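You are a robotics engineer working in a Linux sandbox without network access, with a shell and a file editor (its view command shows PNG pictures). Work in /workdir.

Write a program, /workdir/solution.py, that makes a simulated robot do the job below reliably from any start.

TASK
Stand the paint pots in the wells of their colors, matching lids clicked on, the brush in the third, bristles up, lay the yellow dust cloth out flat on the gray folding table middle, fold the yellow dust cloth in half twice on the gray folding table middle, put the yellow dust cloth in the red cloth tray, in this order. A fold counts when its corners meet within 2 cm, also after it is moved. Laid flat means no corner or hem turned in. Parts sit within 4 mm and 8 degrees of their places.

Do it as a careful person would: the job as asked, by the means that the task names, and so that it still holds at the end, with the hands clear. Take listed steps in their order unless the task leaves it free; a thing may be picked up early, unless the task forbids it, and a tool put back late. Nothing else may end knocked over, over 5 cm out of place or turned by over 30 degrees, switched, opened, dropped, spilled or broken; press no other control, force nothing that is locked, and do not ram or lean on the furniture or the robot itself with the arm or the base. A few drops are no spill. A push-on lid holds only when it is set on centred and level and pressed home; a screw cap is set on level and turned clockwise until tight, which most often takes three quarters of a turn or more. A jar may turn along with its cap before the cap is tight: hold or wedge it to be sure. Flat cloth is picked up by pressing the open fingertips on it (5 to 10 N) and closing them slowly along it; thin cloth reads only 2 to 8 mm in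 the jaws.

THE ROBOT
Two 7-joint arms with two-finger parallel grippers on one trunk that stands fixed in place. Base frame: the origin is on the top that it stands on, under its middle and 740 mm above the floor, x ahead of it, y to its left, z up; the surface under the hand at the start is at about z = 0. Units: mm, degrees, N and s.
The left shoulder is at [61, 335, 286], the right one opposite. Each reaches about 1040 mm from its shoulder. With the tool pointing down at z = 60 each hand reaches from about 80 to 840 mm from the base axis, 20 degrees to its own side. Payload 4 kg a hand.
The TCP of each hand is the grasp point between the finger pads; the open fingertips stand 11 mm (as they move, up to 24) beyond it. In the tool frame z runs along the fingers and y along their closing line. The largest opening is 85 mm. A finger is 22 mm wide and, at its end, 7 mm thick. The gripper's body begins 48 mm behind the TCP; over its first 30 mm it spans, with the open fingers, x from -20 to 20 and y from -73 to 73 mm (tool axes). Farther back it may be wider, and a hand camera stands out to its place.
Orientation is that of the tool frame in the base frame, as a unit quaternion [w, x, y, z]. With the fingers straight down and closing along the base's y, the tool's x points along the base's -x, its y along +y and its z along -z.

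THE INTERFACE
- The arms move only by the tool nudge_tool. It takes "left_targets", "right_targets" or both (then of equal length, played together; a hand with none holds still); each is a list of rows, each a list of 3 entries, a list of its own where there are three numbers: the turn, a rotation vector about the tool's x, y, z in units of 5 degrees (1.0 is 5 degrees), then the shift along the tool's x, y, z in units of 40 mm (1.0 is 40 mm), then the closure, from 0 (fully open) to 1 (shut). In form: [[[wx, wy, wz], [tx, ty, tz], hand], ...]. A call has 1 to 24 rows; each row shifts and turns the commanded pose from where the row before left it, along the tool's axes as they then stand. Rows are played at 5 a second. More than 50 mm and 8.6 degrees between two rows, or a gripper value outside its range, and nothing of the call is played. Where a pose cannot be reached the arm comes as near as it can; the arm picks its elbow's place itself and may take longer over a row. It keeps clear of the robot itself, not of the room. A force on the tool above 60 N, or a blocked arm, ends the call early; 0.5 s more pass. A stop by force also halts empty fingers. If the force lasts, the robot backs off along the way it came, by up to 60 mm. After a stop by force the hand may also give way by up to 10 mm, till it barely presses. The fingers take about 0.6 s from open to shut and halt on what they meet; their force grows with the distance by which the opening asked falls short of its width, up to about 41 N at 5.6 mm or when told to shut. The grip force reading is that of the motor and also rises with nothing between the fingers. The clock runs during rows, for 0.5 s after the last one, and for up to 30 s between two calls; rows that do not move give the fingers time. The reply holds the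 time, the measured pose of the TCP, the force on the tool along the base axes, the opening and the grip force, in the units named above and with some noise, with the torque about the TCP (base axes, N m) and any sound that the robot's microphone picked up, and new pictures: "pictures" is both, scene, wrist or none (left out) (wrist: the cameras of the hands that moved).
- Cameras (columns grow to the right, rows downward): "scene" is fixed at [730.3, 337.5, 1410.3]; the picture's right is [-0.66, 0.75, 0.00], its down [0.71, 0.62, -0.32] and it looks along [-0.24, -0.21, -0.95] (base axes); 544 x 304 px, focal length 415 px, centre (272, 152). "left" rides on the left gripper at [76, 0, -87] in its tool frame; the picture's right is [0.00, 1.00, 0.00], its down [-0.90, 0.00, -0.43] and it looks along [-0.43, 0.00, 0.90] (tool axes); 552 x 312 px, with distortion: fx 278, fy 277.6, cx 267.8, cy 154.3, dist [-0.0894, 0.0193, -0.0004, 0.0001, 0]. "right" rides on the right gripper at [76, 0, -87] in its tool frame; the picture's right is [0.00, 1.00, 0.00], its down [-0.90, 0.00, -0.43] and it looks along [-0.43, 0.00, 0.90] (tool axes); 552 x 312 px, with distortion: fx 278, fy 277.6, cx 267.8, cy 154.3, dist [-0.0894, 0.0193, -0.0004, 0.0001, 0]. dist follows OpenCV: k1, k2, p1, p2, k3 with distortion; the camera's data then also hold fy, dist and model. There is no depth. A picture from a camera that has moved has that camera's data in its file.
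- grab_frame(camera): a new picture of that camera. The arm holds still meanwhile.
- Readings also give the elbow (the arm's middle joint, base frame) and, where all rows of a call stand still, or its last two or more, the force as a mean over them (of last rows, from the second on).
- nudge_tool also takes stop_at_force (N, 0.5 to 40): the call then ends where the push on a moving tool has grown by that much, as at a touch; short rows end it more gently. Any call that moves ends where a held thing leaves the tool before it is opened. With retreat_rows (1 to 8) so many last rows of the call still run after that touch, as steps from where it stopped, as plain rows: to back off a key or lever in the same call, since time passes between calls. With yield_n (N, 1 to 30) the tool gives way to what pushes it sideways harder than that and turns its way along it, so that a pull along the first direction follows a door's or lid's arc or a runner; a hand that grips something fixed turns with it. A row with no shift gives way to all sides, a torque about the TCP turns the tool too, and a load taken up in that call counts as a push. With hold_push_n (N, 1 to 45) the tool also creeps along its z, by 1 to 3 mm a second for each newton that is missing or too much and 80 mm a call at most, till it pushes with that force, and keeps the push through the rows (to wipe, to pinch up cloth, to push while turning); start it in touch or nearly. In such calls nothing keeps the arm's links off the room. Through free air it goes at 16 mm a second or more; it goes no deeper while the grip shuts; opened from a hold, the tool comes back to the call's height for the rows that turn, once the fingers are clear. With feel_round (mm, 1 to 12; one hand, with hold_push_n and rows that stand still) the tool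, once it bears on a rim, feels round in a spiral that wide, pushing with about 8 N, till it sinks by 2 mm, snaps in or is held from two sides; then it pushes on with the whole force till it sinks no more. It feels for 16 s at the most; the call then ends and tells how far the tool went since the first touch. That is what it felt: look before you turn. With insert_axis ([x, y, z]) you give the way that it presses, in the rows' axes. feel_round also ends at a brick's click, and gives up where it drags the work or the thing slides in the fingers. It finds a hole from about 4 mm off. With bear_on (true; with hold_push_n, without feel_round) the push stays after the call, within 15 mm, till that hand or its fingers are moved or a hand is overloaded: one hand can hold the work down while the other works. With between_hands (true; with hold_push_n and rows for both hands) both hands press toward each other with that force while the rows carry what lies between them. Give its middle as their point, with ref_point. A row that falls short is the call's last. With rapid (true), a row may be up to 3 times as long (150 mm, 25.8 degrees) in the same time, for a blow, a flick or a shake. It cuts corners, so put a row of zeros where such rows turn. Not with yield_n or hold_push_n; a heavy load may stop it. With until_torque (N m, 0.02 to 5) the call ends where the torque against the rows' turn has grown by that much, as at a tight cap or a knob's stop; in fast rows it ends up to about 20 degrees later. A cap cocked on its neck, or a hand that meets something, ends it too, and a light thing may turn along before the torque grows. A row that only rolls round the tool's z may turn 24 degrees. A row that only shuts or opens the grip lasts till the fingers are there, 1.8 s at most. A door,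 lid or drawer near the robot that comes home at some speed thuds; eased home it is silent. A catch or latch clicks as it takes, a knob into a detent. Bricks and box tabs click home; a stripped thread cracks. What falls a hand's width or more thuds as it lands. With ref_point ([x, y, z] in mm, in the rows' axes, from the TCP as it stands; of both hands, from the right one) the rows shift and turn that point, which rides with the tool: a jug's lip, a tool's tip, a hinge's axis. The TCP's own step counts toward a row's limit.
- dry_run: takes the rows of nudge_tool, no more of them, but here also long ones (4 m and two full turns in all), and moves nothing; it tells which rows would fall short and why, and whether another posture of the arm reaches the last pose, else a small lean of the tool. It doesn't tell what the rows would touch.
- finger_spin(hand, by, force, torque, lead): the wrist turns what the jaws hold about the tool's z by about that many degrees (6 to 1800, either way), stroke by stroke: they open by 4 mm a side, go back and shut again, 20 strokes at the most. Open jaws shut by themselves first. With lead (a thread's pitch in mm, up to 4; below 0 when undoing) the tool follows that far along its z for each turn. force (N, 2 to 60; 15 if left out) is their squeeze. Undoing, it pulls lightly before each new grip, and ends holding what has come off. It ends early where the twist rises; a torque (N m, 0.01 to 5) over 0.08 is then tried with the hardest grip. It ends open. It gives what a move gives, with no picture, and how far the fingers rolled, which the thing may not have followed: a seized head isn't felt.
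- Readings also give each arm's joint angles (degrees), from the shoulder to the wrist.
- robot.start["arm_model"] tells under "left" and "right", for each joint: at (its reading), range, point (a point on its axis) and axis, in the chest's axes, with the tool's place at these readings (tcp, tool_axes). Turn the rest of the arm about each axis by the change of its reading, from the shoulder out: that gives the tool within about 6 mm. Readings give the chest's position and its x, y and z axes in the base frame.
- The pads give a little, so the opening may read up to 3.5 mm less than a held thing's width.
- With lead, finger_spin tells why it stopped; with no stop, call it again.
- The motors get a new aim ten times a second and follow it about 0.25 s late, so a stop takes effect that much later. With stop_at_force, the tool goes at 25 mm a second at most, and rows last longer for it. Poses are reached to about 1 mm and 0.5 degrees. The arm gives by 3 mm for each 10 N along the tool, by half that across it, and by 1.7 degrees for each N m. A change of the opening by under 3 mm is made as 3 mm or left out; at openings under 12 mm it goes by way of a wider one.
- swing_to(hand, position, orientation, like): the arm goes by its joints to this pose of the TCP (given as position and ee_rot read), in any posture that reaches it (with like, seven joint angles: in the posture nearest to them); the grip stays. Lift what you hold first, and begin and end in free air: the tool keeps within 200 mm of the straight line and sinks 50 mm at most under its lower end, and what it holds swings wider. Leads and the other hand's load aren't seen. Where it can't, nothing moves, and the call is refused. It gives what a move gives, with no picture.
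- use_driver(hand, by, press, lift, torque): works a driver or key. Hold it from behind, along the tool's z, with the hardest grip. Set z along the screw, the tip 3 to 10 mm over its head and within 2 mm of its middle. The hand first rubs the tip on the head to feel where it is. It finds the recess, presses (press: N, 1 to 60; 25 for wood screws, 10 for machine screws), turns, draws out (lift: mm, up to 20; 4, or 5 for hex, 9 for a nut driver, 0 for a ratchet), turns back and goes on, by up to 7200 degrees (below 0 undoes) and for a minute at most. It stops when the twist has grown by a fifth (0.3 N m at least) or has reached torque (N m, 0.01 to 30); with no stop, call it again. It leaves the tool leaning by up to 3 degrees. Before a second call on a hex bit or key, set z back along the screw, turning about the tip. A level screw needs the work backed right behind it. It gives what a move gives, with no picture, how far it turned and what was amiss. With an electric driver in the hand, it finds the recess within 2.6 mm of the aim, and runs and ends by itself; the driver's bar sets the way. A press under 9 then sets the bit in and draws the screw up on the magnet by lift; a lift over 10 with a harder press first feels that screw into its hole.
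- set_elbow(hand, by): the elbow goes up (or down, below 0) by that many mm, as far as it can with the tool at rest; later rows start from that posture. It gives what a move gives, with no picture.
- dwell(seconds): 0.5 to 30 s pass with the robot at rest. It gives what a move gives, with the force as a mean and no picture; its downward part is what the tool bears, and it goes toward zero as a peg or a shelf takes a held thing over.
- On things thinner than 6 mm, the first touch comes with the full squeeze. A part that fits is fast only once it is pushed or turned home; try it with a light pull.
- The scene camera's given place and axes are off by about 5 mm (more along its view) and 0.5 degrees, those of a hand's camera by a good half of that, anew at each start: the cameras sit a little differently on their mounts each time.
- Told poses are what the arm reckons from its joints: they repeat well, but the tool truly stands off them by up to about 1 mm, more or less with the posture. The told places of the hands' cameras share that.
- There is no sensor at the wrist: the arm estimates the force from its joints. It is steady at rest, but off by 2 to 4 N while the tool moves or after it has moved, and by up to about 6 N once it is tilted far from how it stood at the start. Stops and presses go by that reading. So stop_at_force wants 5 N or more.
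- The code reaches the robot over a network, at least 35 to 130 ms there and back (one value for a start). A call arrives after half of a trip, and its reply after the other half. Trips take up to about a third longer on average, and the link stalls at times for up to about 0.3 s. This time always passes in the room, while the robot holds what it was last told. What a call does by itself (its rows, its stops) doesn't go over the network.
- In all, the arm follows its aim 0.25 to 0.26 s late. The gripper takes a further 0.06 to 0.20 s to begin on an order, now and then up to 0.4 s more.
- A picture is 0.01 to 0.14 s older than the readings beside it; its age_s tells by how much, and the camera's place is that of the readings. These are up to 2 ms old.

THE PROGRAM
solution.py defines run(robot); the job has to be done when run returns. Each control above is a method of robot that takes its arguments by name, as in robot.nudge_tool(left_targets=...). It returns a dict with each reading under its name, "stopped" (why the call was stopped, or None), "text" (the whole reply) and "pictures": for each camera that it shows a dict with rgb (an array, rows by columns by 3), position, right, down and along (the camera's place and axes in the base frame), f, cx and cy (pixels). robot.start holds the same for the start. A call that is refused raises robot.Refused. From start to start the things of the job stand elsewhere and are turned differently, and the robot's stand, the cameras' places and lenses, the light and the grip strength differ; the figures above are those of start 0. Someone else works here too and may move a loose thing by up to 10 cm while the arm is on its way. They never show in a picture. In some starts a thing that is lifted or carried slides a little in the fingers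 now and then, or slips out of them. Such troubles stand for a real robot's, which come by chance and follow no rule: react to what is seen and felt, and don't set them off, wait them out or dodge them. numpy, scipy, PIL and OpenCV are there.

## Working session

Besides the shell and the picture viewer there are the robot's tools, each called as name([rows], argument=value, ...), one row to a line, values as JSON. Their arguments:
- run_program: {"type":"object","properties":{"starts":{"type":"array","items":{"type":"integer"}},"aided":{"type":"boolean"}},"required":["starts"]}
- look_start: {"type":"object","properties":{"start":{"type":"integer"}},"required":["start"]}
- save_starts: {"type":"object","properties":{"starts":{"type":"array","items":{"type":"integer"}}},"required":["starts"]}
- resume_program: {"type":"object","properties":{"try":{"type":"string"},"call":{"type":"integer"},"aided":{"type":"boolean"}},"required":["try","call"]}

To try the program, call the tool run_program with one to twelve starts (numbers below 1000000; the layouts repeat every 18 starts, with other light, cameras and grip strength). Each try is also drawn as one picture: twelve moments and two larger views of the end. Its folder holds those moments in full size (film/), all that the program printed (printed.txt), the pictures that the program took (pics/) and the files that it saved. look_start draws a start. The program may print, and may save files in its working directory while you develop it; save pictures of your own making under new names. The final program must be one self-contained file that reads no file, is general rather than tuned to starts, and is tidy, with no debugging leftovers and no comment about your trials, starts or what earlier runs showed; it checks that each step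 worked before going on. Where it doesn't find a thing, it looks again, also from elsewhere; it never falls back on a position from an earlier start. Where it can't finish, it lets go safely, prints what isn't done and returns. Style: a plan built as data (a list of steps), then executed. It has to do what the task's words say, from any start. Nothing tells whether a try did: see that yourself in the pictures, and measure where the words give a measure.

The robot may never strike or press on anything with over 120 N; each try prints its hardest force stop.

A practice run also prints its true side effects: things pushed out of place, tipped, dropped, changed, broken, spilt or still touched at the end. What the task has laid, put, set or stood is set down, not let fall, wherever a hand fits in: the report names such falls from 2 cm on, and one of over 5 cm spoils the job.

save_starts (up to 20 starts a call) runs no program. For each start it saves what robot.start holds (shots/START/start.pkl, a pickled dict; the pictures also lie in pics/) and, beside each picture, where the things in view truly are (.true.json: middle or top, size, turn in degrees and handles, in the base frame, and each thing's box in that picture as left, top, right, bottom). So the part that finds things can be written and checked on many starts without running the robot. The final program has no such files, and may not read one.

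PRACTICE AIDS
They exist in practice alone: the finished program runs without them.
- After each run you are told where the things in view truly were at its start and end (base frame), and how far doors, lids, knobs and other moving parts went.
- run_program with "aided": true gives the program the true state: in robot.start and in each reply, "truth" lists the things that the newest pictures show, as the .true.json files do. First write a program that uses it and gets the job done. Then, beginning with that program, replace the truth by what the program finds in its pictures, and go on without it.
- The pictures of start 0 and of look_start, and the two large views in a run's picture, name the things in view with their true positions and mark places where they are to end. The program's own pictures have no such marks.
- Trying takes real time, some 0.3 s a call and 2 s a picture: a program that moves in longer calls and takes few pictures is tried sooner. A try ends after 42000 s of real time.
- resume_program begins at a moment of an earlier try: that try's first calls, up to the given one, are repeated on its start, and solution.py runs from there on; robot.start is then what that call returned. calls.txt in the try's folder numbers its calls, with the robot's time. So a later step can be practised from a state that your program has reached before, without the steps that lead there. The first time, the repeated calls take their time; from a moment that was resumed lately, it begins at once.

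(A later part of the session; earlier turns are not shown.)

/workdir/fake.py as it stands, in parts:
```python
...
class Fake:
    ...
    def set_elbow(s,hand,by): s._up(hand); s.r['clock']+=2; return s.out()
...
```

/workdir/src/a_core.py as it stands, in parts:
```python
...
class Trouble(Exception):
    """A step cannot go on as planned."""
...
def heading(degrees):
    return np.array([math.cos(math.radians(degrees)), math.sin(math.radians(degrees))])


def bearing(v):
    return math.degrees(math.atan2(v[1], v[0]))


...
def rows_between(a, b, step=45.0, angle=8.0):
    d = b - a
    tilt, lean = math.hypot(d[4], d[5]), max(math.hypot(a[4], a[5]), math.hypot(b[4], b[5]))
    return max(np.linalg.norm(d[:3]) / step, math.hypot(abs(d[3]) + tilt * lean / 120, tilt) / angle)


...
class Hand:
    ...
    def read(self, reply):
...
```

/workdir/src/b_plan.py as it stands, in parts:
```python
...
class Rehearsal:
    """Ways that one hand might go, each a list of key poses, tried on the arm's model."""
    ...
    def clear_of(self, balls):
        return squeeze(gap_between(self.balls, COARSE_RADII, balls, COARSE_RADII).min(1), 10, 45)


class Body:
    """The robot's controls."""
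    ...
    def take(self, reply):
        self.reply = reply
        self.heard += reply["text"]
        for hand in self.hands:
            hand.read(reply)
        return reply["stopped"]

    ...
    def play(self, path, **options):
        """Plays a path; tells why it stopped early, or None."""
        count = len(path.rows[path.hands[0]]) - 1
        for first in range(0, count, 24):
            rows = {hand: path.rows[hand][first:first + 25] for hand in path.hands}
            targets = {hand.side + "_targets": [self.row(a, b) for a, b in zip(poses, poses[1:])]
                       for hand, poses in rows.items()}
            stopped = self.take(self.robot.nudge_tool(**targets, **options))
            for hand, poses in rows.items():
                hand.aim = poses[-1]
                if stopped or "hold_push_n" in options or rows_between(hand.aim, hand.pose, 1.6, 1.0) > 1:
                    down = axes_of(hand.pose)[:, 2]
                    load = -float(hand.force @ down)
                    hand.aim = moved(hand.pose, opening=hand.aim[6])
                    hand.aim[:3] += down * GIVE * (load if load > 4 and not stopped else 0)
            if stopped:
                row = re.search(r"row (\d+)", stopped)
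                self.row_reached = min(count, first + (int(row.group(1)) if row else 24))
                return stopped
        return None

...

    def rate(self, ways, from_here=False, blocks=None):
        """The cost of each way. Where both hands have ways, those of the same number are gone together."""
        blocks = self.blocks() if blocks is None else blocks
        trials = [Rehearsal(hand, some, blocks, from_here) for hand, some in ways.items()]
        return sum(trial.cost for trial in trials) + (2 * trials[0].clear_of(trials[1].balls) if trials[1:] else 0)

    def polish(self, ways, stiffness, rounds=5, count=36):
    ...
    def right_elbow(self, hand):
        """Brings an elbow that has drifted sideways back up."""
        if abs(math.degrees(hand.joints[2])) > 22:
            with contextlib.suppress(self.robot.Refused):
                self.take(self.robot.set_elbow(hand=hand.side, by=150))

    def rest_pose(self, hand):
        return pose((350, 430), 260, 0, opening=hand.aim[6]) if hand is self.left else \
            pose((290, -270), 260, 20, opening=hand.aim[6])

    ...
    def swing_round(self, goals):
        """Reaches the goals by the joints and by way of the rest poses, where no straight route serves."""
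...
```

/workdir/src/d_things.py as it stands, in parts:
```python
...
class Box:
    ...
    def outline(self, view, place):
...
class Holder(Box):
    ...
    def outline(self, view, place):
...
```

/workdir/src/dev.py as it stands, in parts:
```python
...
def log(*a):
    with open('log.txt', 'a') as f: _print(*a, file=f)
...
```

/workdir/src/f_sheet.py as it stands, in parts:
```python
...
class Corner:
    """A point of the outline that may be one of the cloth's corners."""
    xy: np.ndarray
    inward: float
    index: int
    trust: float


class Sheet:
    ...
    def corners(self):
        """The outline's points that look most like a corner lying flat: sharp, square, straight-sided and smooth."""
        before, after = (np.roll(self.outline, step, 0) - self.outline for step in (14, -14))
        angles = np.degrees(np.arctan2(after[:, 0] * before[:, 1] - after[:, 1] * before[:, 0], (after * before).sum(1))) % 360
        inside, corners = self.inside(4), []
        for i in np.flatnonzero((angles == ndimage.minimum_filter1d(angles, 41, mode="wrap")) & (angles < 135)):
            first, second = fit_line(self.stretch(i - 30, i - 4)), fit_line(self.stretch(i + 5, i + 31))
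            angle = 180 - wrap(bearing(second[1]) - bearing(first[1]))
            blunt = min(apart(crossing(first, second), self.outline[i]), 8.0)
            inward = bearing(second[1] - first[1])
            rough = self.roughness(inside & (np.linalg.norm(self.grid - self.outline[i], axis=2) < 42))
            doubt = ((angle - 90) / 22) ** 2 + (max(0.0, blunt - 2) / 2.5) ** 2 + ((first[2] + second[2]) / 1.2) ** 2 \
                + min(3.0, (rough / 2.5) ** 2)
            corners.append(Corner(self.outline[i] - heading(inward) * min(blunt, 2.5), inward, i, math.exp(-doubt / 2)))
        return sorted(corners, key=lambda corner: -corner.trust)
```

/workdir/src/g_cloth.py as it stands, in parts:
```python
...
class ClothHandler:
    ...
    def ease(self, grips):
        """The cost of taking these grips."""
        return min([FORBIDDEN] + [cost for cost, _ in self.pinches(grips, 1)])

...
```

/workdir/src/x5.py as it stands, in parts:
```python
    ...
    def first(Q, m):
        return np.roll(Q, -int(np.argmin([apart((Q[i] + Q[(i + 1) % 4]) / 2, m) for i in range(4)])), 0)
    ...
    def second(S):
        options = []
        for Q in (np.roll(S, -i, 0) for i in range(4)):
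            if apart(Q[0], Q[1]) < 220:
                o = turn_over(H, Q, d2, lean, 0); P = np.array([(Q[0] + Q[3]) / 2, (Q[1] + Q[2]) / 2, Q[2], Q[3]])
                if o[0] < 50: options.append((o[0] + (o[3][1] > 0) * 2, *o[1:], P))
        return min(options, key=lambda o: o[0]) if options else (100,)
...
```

View /workdir/v/a.png

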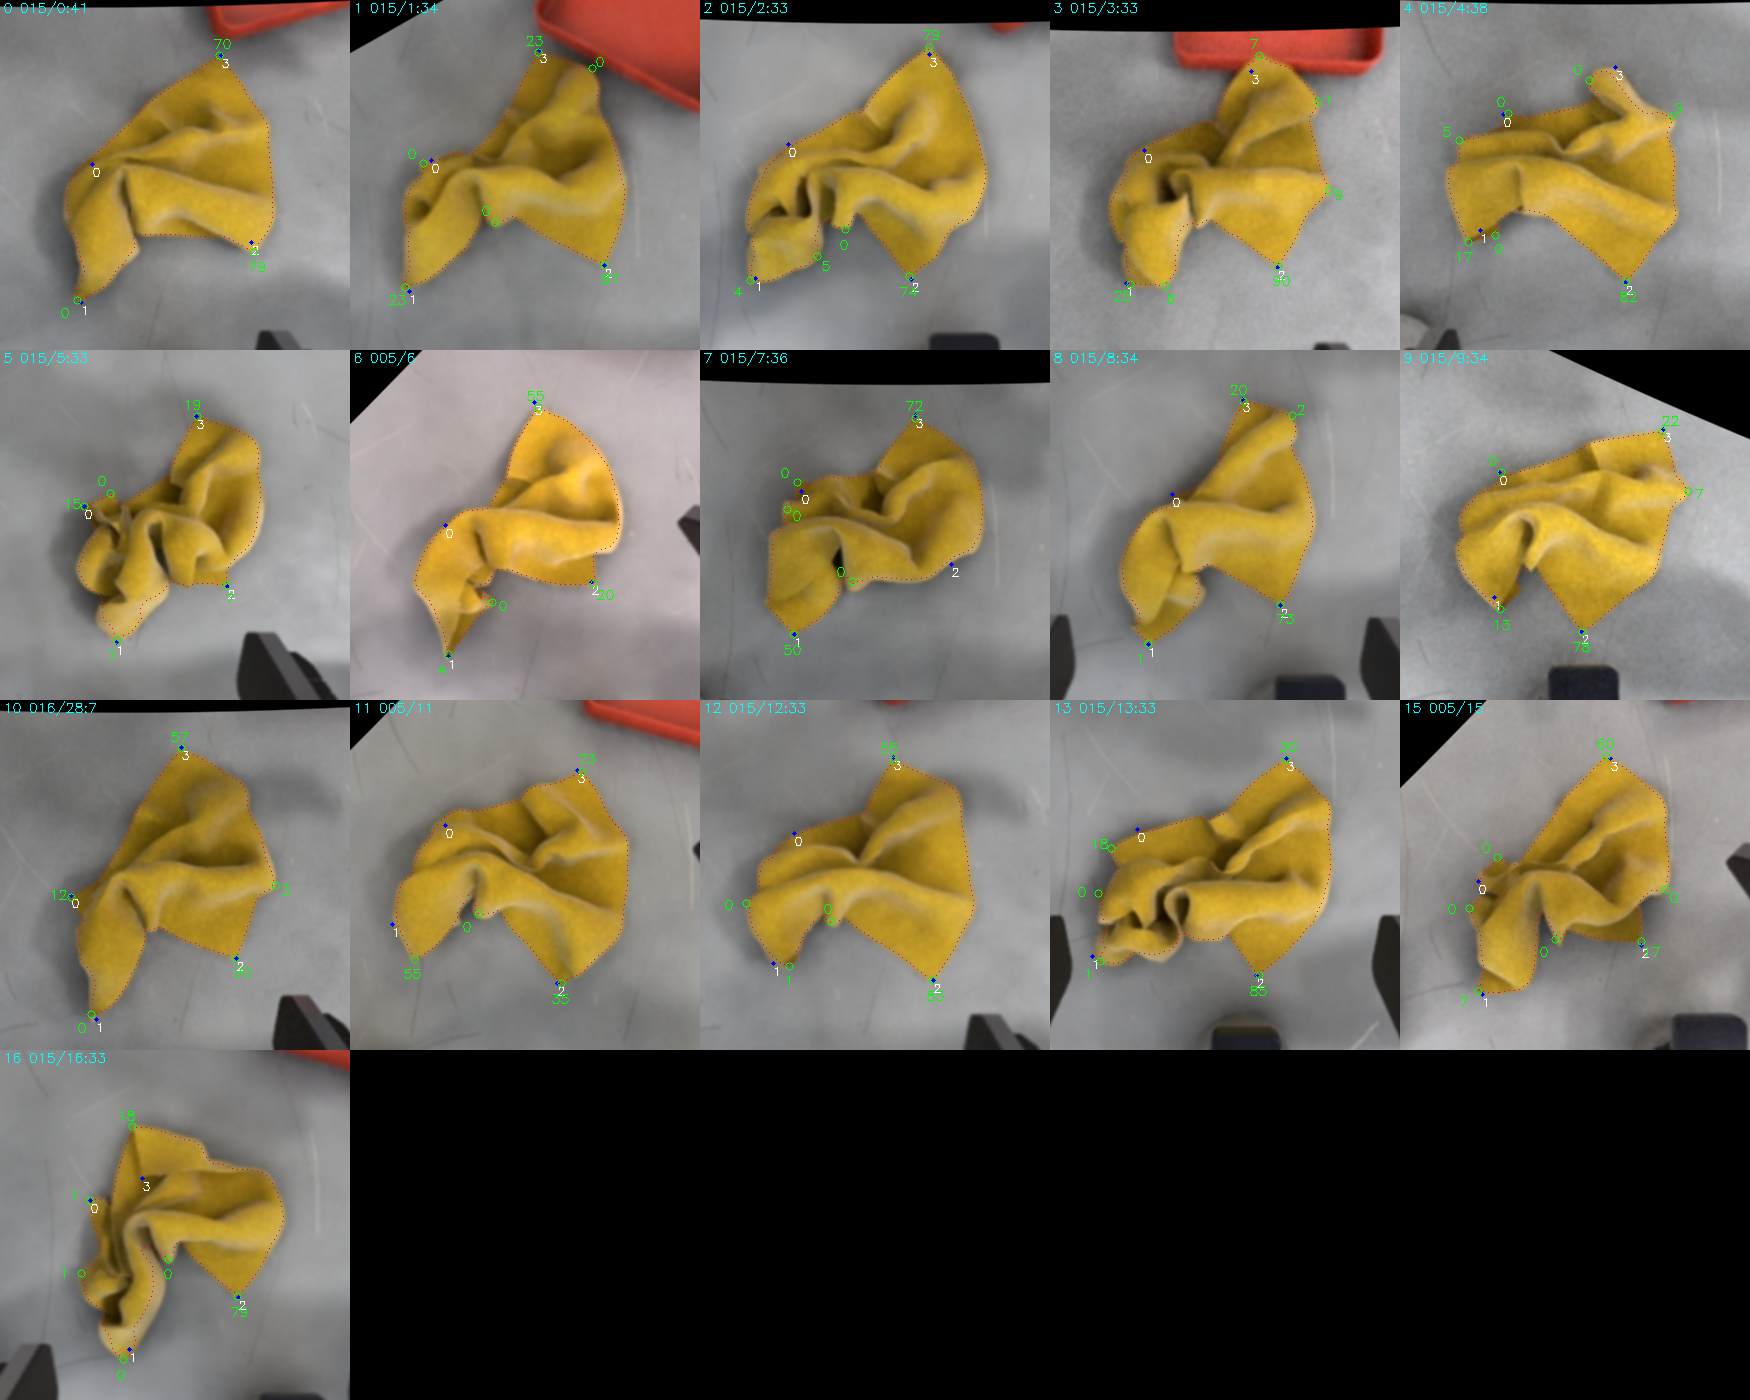

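```bash
cd /workdir && mkdir -p old && cp -r src old/src_016 && python3 - <<'EOF'
import re
# ---- sheet
s=open('src/f_sheet.py').read()
s=s.replace('''    xy: np.ndarray
    inward: float
    index: int
    trust: float
''','''    xy: np.ndarray
    sides: tuple                # the headings in which the outline leaves it, anticlockwise and clockwise
    index: int
    trust: float
''')
s=s.replace('''            corners.append(Corner(self.outline[i] - heading(inward) * min(blunt, 2.5), inward, i, math.exp(-doubt / 2)))''',
'''            corners.append(Corner(self.outline[i] - heading(inward) * min(blunt, 2.5),
                                  (bearing(second[1]), bearing(-first[1])), i, math.exp(-doubt / 2)))''')
open('src/f_sheet.py','w').write(s)
# ---- body
s=open('src/b_plan.py').read()
s=s.replace('''        if stopped:
            raise Trouble(f"the way is barred: {stopped}")
        for hand in goals:
            self.right_elbow(hand)
''','''        if not stopped and not self.arrived(goals):
            stopped = self.swing_round(goals) or (None if self.arrived(goals) else "an arm fell short")
        if stopped:
            raise Trouble(f"the way is barred: {stopped}")

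    def arrived(self, goals):
        """Brings elbows that have drifted sideways back up; tells whether the hands are at their goals, and at ease."""
        for hand in goals:
            if abs(math.degrees(hand.joints[2])) > 22:
                with contextlib.suppress(self.robot.Refused):
                    self.take(self.robot.set_elbow(hand=hand.side, by=150))
        return all(rows_between(hand.pose, goal, 9, 5) < 1 and abs(math.degrees(hand.joints[2])) < 80
                   for hand, goal in goals.items())
''')
s=re.sub(r'    def right_elbow\(self, hand\):.*?by=150\)\)\n\n','',s,count=1,flags=re.S)
s=s.replace('''        return sum(trial.cost for trial in trials) + (2 * trials[0].clear_of(trials[1].balls) if trials[1:] else 0)
''','''        if not trials[1:] and beside_rest:
            other = self.other(next(iter(ways)))
            return trials[0].cost + trials[0].clear_of(Rehearsal(other, [[self.rest_pose(other)]], blocks).balls)
        return sum(trial.cost for trial in trials) + (2 * trials[0].clear_of(trials[1].balls) if trials[1:] else 0)
''').replace('''    def rate(self, ways, from_here=False, blocks=None):
        """The cost of each way. Where both hands have ways, those of the same number are gone together."""''','''    def rate(self, ways, from_here=False, blocks=None, beside_rest=False):
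        """The cost of each way. Where both hands have ways, those of the same number are gone together."""''')
open('src/b_plan.py','w').write(s)
s=open('src/dev.py').read()
s=re.sub(r'_elbow = Body.right_elbow.*?Body.play, Body.swing, Body.right_elbow = _logged, _swung, _elbowed\n','''_arrived = Body.arrived
def _elbowed(self, goals):
    q = {h: h.joints.copy() for h in goals}; t = self.reply['clock']; r = _arrived(self, goals)
    if t != self.reply['clock'] or not r: log(f"[{self.reply['clock']:.1f}] ELBOW", '' if r else 'ASTRAY', *[f'{h.side} {np.degrees(q[h]).round()} -> {np.degrees(h.joints).round()}' for h in goals])
    return r
Body.play, Body.swing, Body.arrived = _logged, _swung, _elbowed
''',s,flags=re.S)
open('src/dev.py','w').write(s)
EOF
grep -n "right_elbow\|from_here\|\.rate(" src/[a-z]_*.py; sed -n 140,375p src/e_parts.py
```

```text
src/b_plan.py:119:    def __init__(self, hand, ways, blocks, from_here=False, steps=3, leaving=False):
src/b_plan.py:125:        q = np.tile(hand.joints, (len(ways), 1)) if from_here else model.upright(poses[:, 0])
src/b_plan.py:214:    def rate(self, ways, from_here=False, blocks=None, beside_rest=False):
src/b_plan.py:217:        trials = [Rehearsal(hand, some, blocks, from_here) for hand, some in ways.items()]
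src/b_plan.py:241:            costs = self.rate(tried) + ((offsets / 10) ** 2).sum((1, 3)) @ stiffness
src/e_parts.py:45:        costs = self.body.rate({hand: poses[:, None]}) + ((options / [50, 12, 40]) ** 2).sum(1)
src/g_cloth.py:182:                rated = total[picks] + self.body.rate({hand: keys[picks] for hand, keys in flights.items()})
src/g_cloth.py:267:        costs = self.body.rate({hand: np.array(ways)}) + costs
src/h_work.py:135:            cost += self.body.rate({hand: way[None] for hand, way in keys.items()})[0]
src/h_work.py:230:        costs = self.body.rate({hand: np.array(ways)}) + costs
# ---------------------------------------------------------------- handling pots, lids and the brush

class PartHandler:
    """The left hand's work with things that stand."""

    def __init__(self, scene):
        self.scene, self.body, self.hand = scene, scene.body, scene.hand
        self.grasp = None                                   # the held part's foot and axis, in the tool's axes

    @staticmethod
    def held_at(part, xy, foot, yaw, lean, room=0.0):
        """The hand's pose when the part stands so in its fingers, which are open by some room."""
        p = tip_pose(xy, foot + part.GRIP + 11 * math.sin(math.radians(abs(lean))), yaw, heading(yaw) * lean, part.WIDTH)
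        return moved(p, heading(yaw) * math.tan(math.radians(lean)) * min(12.0, (part.HEIGHT - part.GRIP) / 2),
                     opening=min(FULL_OPEN, part.WIDTH + room))

    def seat(self, part):
        """Where a part belongs: the place, the height of the rim that it has to pass, and that of its underside."""
        holder = self.scene.holder
        if isinstance(part, Lid):
            return self.pot_of(part).xy, holder.FLOOR + Pot.HEIGHT, holder.FLOOR + Pot.HEIGHT - Lid.DEPTH
        return holder.well(part.colour), holder.TOP, holder.FLOOR

    def pot_of(self, lid):
        return self.scene.parts[f"{lid.colour} pot"]

    def others(self, part):
        return self.scene.blocks([part, self.pot_of(part)] if isinstance(part, Lid) else [part])

    def holds(self, part):
        """The cheapest way to hold a part from where it stands to its seat: two headings and a lean."""
        hand, leans, row = self.hand, (0, -7, 7, -14, 14, -22, 22, -30, 30), self.scene.holder.yaw
        goal, _, floor = self.seat(part)
        picks = hand.outward(part.xy) + np.arange(-135, 136, 15)
        places = np.array([yaw + turn for yaw in hand.yaws(goal, row) for turn in (0, -20, 20)])
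        costs = []
        for xy, foot, yaws, room, back in ((part.xy, part.foot, picks, 26, 0), (goal, floor, places, 14, 45)):
            lows = [self.held_at(part, xy, foot, yaw, lean, room) for lean in leans for yaw in yaws]
            ways = [[moved(low, -heading(low[3]) * back, 110 - back), moved(low, dz=25), low] for low in lows]
            costs.append(Rehearsal(hand, ways, [self.body.table] + self.others(part), steps=1).cost.reshape(len(leans), -1))
        total = costs[0][:, :, None] + costs[1][:, None] + (np.array(leans)[:, None, None] / 7) ** 2 \
            + ((picks[:, None] - places) / 120) ** 2 + ((picks[:, None] - hand.aim[3]) / 150) ** 2 \
            + (wrap(places - row) / 25) ** 2
        lean, pick, place = np.unravel_index(np.argmin(total), total.shape)
        if total.min() >= FORBIDDEN:
            raise Trouble(f"no way to hold the {part.name}")
        return picks[pick], places[place], leans[lean]

    def still_there(self, part, within):
        """Measures a part that stands under the hand; tells whether it was near where it was thought to be."""
        view, was = self.scene.shoot(), part.xy
        place, share = part.fit(view, part.place)
        if share < 0.55 and self.scene.assign([part], [view], was, 140, part.foot):
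            place, share = part.fit(view, part.place)
        if share < 0.45:
            raise Trouble(f"the {part.name} is not where it was")
        part.xy = place[:2]
        return apart(part.xy, was) < within

    def pick(self, part):
        """Closes the fingers on a part; gives the heading with which to set it down."""
        body, hand = self.body, self.hand
        for _ in range(4):
            yaw, end_yaw, lean = self.holds(part)

            def low(room=26):
                return self.held_at(part, part.xy, part.foot, yaw, lean, room)

            body.travel({hand: moved(low(FULL_OPEN), dz=max(105, part.HEIGHT + 35) - part.GRIP)})
            if not self.still_there(part, 12):
                continue
            body.play(Path(hand).to(moved(low(), dz=part.HEIGHT - part.GRIP + 14)).wait(1))
            if not self.still_there(part, 8):
                continue
            body.play(Path(hand).to(moved(low(), dz=part.HEIGHT - part.GRIP + 6)))
            if body.play(Path(hand).to(low(), speed=25), stop_at_force=12) or not self.still_there(part, 3):
                body.play(Path(hand).up(part.HEIGHT + 20, speed=120))
                continue
            body.play(Path(hand).grip(part.WIDTH - part.SQUEEZE, 2).wait(2))
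            if abs(hand.opening - part.WIDTH) > 3:
                raise Trouble(f"the fingers missed the {part.name}")
            self.note_grasp(part.place)
            return end_yaw
        raise Trouble(f"the {part.name} could not be reached")

    def note_grasp(self, place):
        upward = Rotation.from_rotvec(place[3:], degrees=True).apply((0, 0, 1))
        self.grasp = np.array([place[:3] - self.hand.pose[:3], upward]) @ axes_of(self.hand.pose)

    def held_place(self):
        foot, upward = self.grasp @ axes_of(self.hand.pose).T
        tilt = unit(np.cross((0, 0, 1), upward)) * math.degrees(math.acos(min(1.0, upward[2])))
        return np.r_[self.hand.pose[:3] + foot, tilt]

    def upright_at(self, xy, foot, yaw):
        """The pose with this heading in which the held part stands upright at a place."""
        axes = Rotation.from_rotvec(-self.held_place()[3:], degrees=True).as_matrix() @ axes_of(self.hand.pose)
        turn = yaw - pose_of(np.zeros(3), axes, yaw, 0)[3]
        axes = Rotation.from_rotvec((0, 0, turn), degrees=True).as_matrix() @ axes
        return pose_of(np.r_[xy, foot] - axes @ self.grasp[0], axes, yaw, self.hand.aim[6])

    def carry(self, part, hover, foot):
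        """Takes the held part, low and round the other things, to a pose in which its underside is this high."""
        start, ways, extra = self.hand.aim, [], []
        side, lifted = np.r_[unit(across(hover - start)), np.zeros(5)], self.held_place()[2] + 20
        for low, bow in itertools.product((24, 52, 88, 124), (0, -50, 50, -100, 100, -160, 160)):
            keys = start + np.outer([0, 0, 0.35, 0.7, 1, 1], hover - start) + np.outer([0, 0, bow, bow, 0, 0], side)
            keys[1:5, 2] = hover[2] - foot + np.maximum(low, [lifted, lifted, foot, foot])
            ways.append(keys), extra.append(low / 30 + abs(bow) / 80)
        ways, others = np.array(ways), np.array(self.scene.blocks([part]))
        steps = ways[:, 1:-1, None] + np.diff(ways[:, 1:], axis=1)[:, :, None] * np.linspace(0, 1, 9)[:, None]
        steps = steps.reshape(len(ways), -1, 7)
        above = steps[..., 2:3] - hover[2] + foot - others[:, 5]
        room = np.maximum(plan_gap(steps, others) - part.WIDTH / 2, above * 0.7)
        cost = Rehearsal(self.hand, ways, [self.body.table, *others], True, leaving=True).cost + extra \
            + 3 * squeeze(room.min((1, 2)), 6, 20)
        way = ways[np.argmin(cost) if cost.min() < FORBIDDEN else -7]
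        self.move(part, Path(self.hand).to(way[1], speed=90).through([way[2:]], 130).wait(1))

    def move(self, part, path):
        if self.body.play(path) or self.hand.opening < part.WIDTH - 3:
            part.xy, part.foot = self.hand.pose[:2], 0.0
            raise Trouble(f"the {part.name} slipped from the fingers")

    def sight(self, part):
        """Measures, in one picture, how the part lies in the fingers and where its seat is; tells whether the seat showed."""
        scene, axes = self.scene, axes_of(self.hand.pose)
        view, was = scene.shoot(), self.held_place()
        slides = [np.r_[axes[:, i] * size, 0, 0, 0] for i, size in enumerate((4, 0.3, 4))]
        place, share = part.fit(view, was, np.array(slides[::2] + [slides[1], np.r_[0, 0, 0, axes[:, 1] * 2]]), search=(3, 5.4))
        if share > 0.45:
            change = place - was
            change[3:] *= np.linalg.norm(change[3:]) > 2.5
            self.note_grasp(was + change * (0.5 if np.linalg.norm(change) < 2 else 1))
        seen = scene.follow_holder(view)
        if isinstance(part, Lid):
            pot = self.pot_of(part)
            place, share = pot.fit(view, pot.place, hidden=scene.holder.TOP - scene.holder.FLOOR)
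            seen = share > 0.5
            pot.xy = place[:2] if seen else pot.xy
        return seen

    def insert(self, part, yaw):
        """Lowers the held part onto its seat, looking anew each time that it stops on the rim."""
        body, hand = self.body, self.hand
        for offset in ((0, 0), (0, 0), (0, 0), (1.2, 0), (-1.2, 0), (0, 1.2), (0, -1.2)):
            goal, rim, floor = self.seat(part)
            self.carry(part, self.upright_at(goal - heading(yaw) * (part.WIDTH / 2 + 20), rim + 30, yaw), rim + 30)
            if not self.sight(part):
                self.move(part, Path(hand).up(130).wait(1))
                self.sight(part)
                continue
            if apart(goal, self.seat(part)[0]) > 10:
                continue
            goal = self.seat(part)[0] + offset
            self.move(part, Path(hand).to(self.upright_at(goal, rim + 22, yaw), speed=110)
                      .to(self.upright_at(goal, rim + 5, yaw), speed=70).wait(1))
            body.heard = ""
            for _ in range(2):
                body.play(Path(hand).to(self.upright_at(goal, floor - 4, yaw), speed=20), stop_at_force=6)
                body.play(Path(hand).wait(1))
                if self.held_place()[2] < floor + (rim - floor) * 0.55 or "snap" in body.heard:
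                    return
                if self.held_place()[2] < rim + 1.5:
                    break
            self.move(part, Path(hand).up(14, speed=70))
        raise Trouble(f"the {part.name} does not go into its place")

    def release(self, part):
        self.body.play(Path(self.hand).grip(part.WIDTH + 14, 2).wait(1))
        self.body.play(Path(self.hand).up(max(60, part.HEIGHT - part.GRIP + 20), speed=120).wait(1))
        self.grasp = None

    def click_home(self, lid):
        """Presses on the middle of a lid, harder and harder, till it snaps."""
        body, hand = self.body, self.hand
        top = tip_pose(lid.xy, lid.foot + lid.HEIGHT + 7, hand.aim[3], hand.aim[4:6])
        body.play(Path(hand).grip(0, 2).to(top, speed=120))
        body.play(Path(hand).up(-14, speed=20), stop_at_force=8)
        for force in (20, 33, 45):
            if "snap" not in body.heard:
                body.play(Path(hand).wait(8), hold_push_n=force)
        if "snap" not in body.heard:
            body.play(Path(hand).up(-2.5, rows=4).wait(2))
        body.play(Path(hand).up(20, speed=50).up(45).grip(lid.WIDTH + 14, 2))
        return "snap" in body.heard

    def sits(self, part):
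        """Whether a picture shows the part on its seat."""
        view = self.scene.shoot()
        place, share = part.fit(view, part.place, hidden=self.scene.holder.TOP - part.foot)
        self.scene.follow_holder(view)
        return share > 0.4 and apart(place, self.scene.holder.well(part.colour)) < 3.5

    def put_down(self, part):
        """Stands a part that is still held on a free spot of the table."""
        spots = self.scene.holder.xy + np.mgrid[-200:61:20, 100:301:20].reshape(2, -1).T
        spot = spots[np.argmax(np.minimum(plan_gap(spots, np.array(self.scene.blocks([part]))).min(1), 80))]
        self.carry(part, self.upright_at(spot, 30, self.hand.aim[3]), 30)
        self.body.play(Path(self.hand).up(-45, speed=25), stop_at_force=6)
        part.xy, part.foot = spot, 0.0

    def fit_in(self, name):
        """Takes a part to its seat; raises Trouble where several tries have failed."""
        scene, hand, part = self.scene, self.hand, self.scene.parts[name]
        if isinstance(part, Lid) and self.pot_of(part) not in scene.seated:
            raise Trouble("its pot is not in the well")
        for attempt in range(5):
            try:
                if attempt or part.xy is None:
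                    self.recover(part)
                self.insert(part, self.pick(part))
                part.xy, _, part.foot = self.seat(part)
                self.release(part)
                if isinstance(part, Lid) and "snap" not in self.body.heard and not self.click_home(part):
                    raise Trouble("the lid did not click")
                if not self.sits(part):
                    raise Trouble(f"the {name} does not sit in its place")
                scene.seated.append(part)
                return
            except Trouble as trouble:
                print(f"{name}: {trouble}")
                if self.grasp is not None and hand.opening > part.WIDTH - 2.5:
                    with contextlib.suppress(Trouble):
                        self.put_down(part)
                self.release(part)
        raise Trouble("all tries failed")

    def recover(self, part):
        """Finds a part again, on its seat or elsewhere."""
        if part.xy is not None and part.foot > 1:
            view = self.scene.look(part.xy, 240)
            self.scene.follow_holder(view)
            if part.fit(view, part.place, hidden=self.scene.holder.TOP - part.foot)[1] > 0.55:
                return
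        self.scene.seek(part)
```

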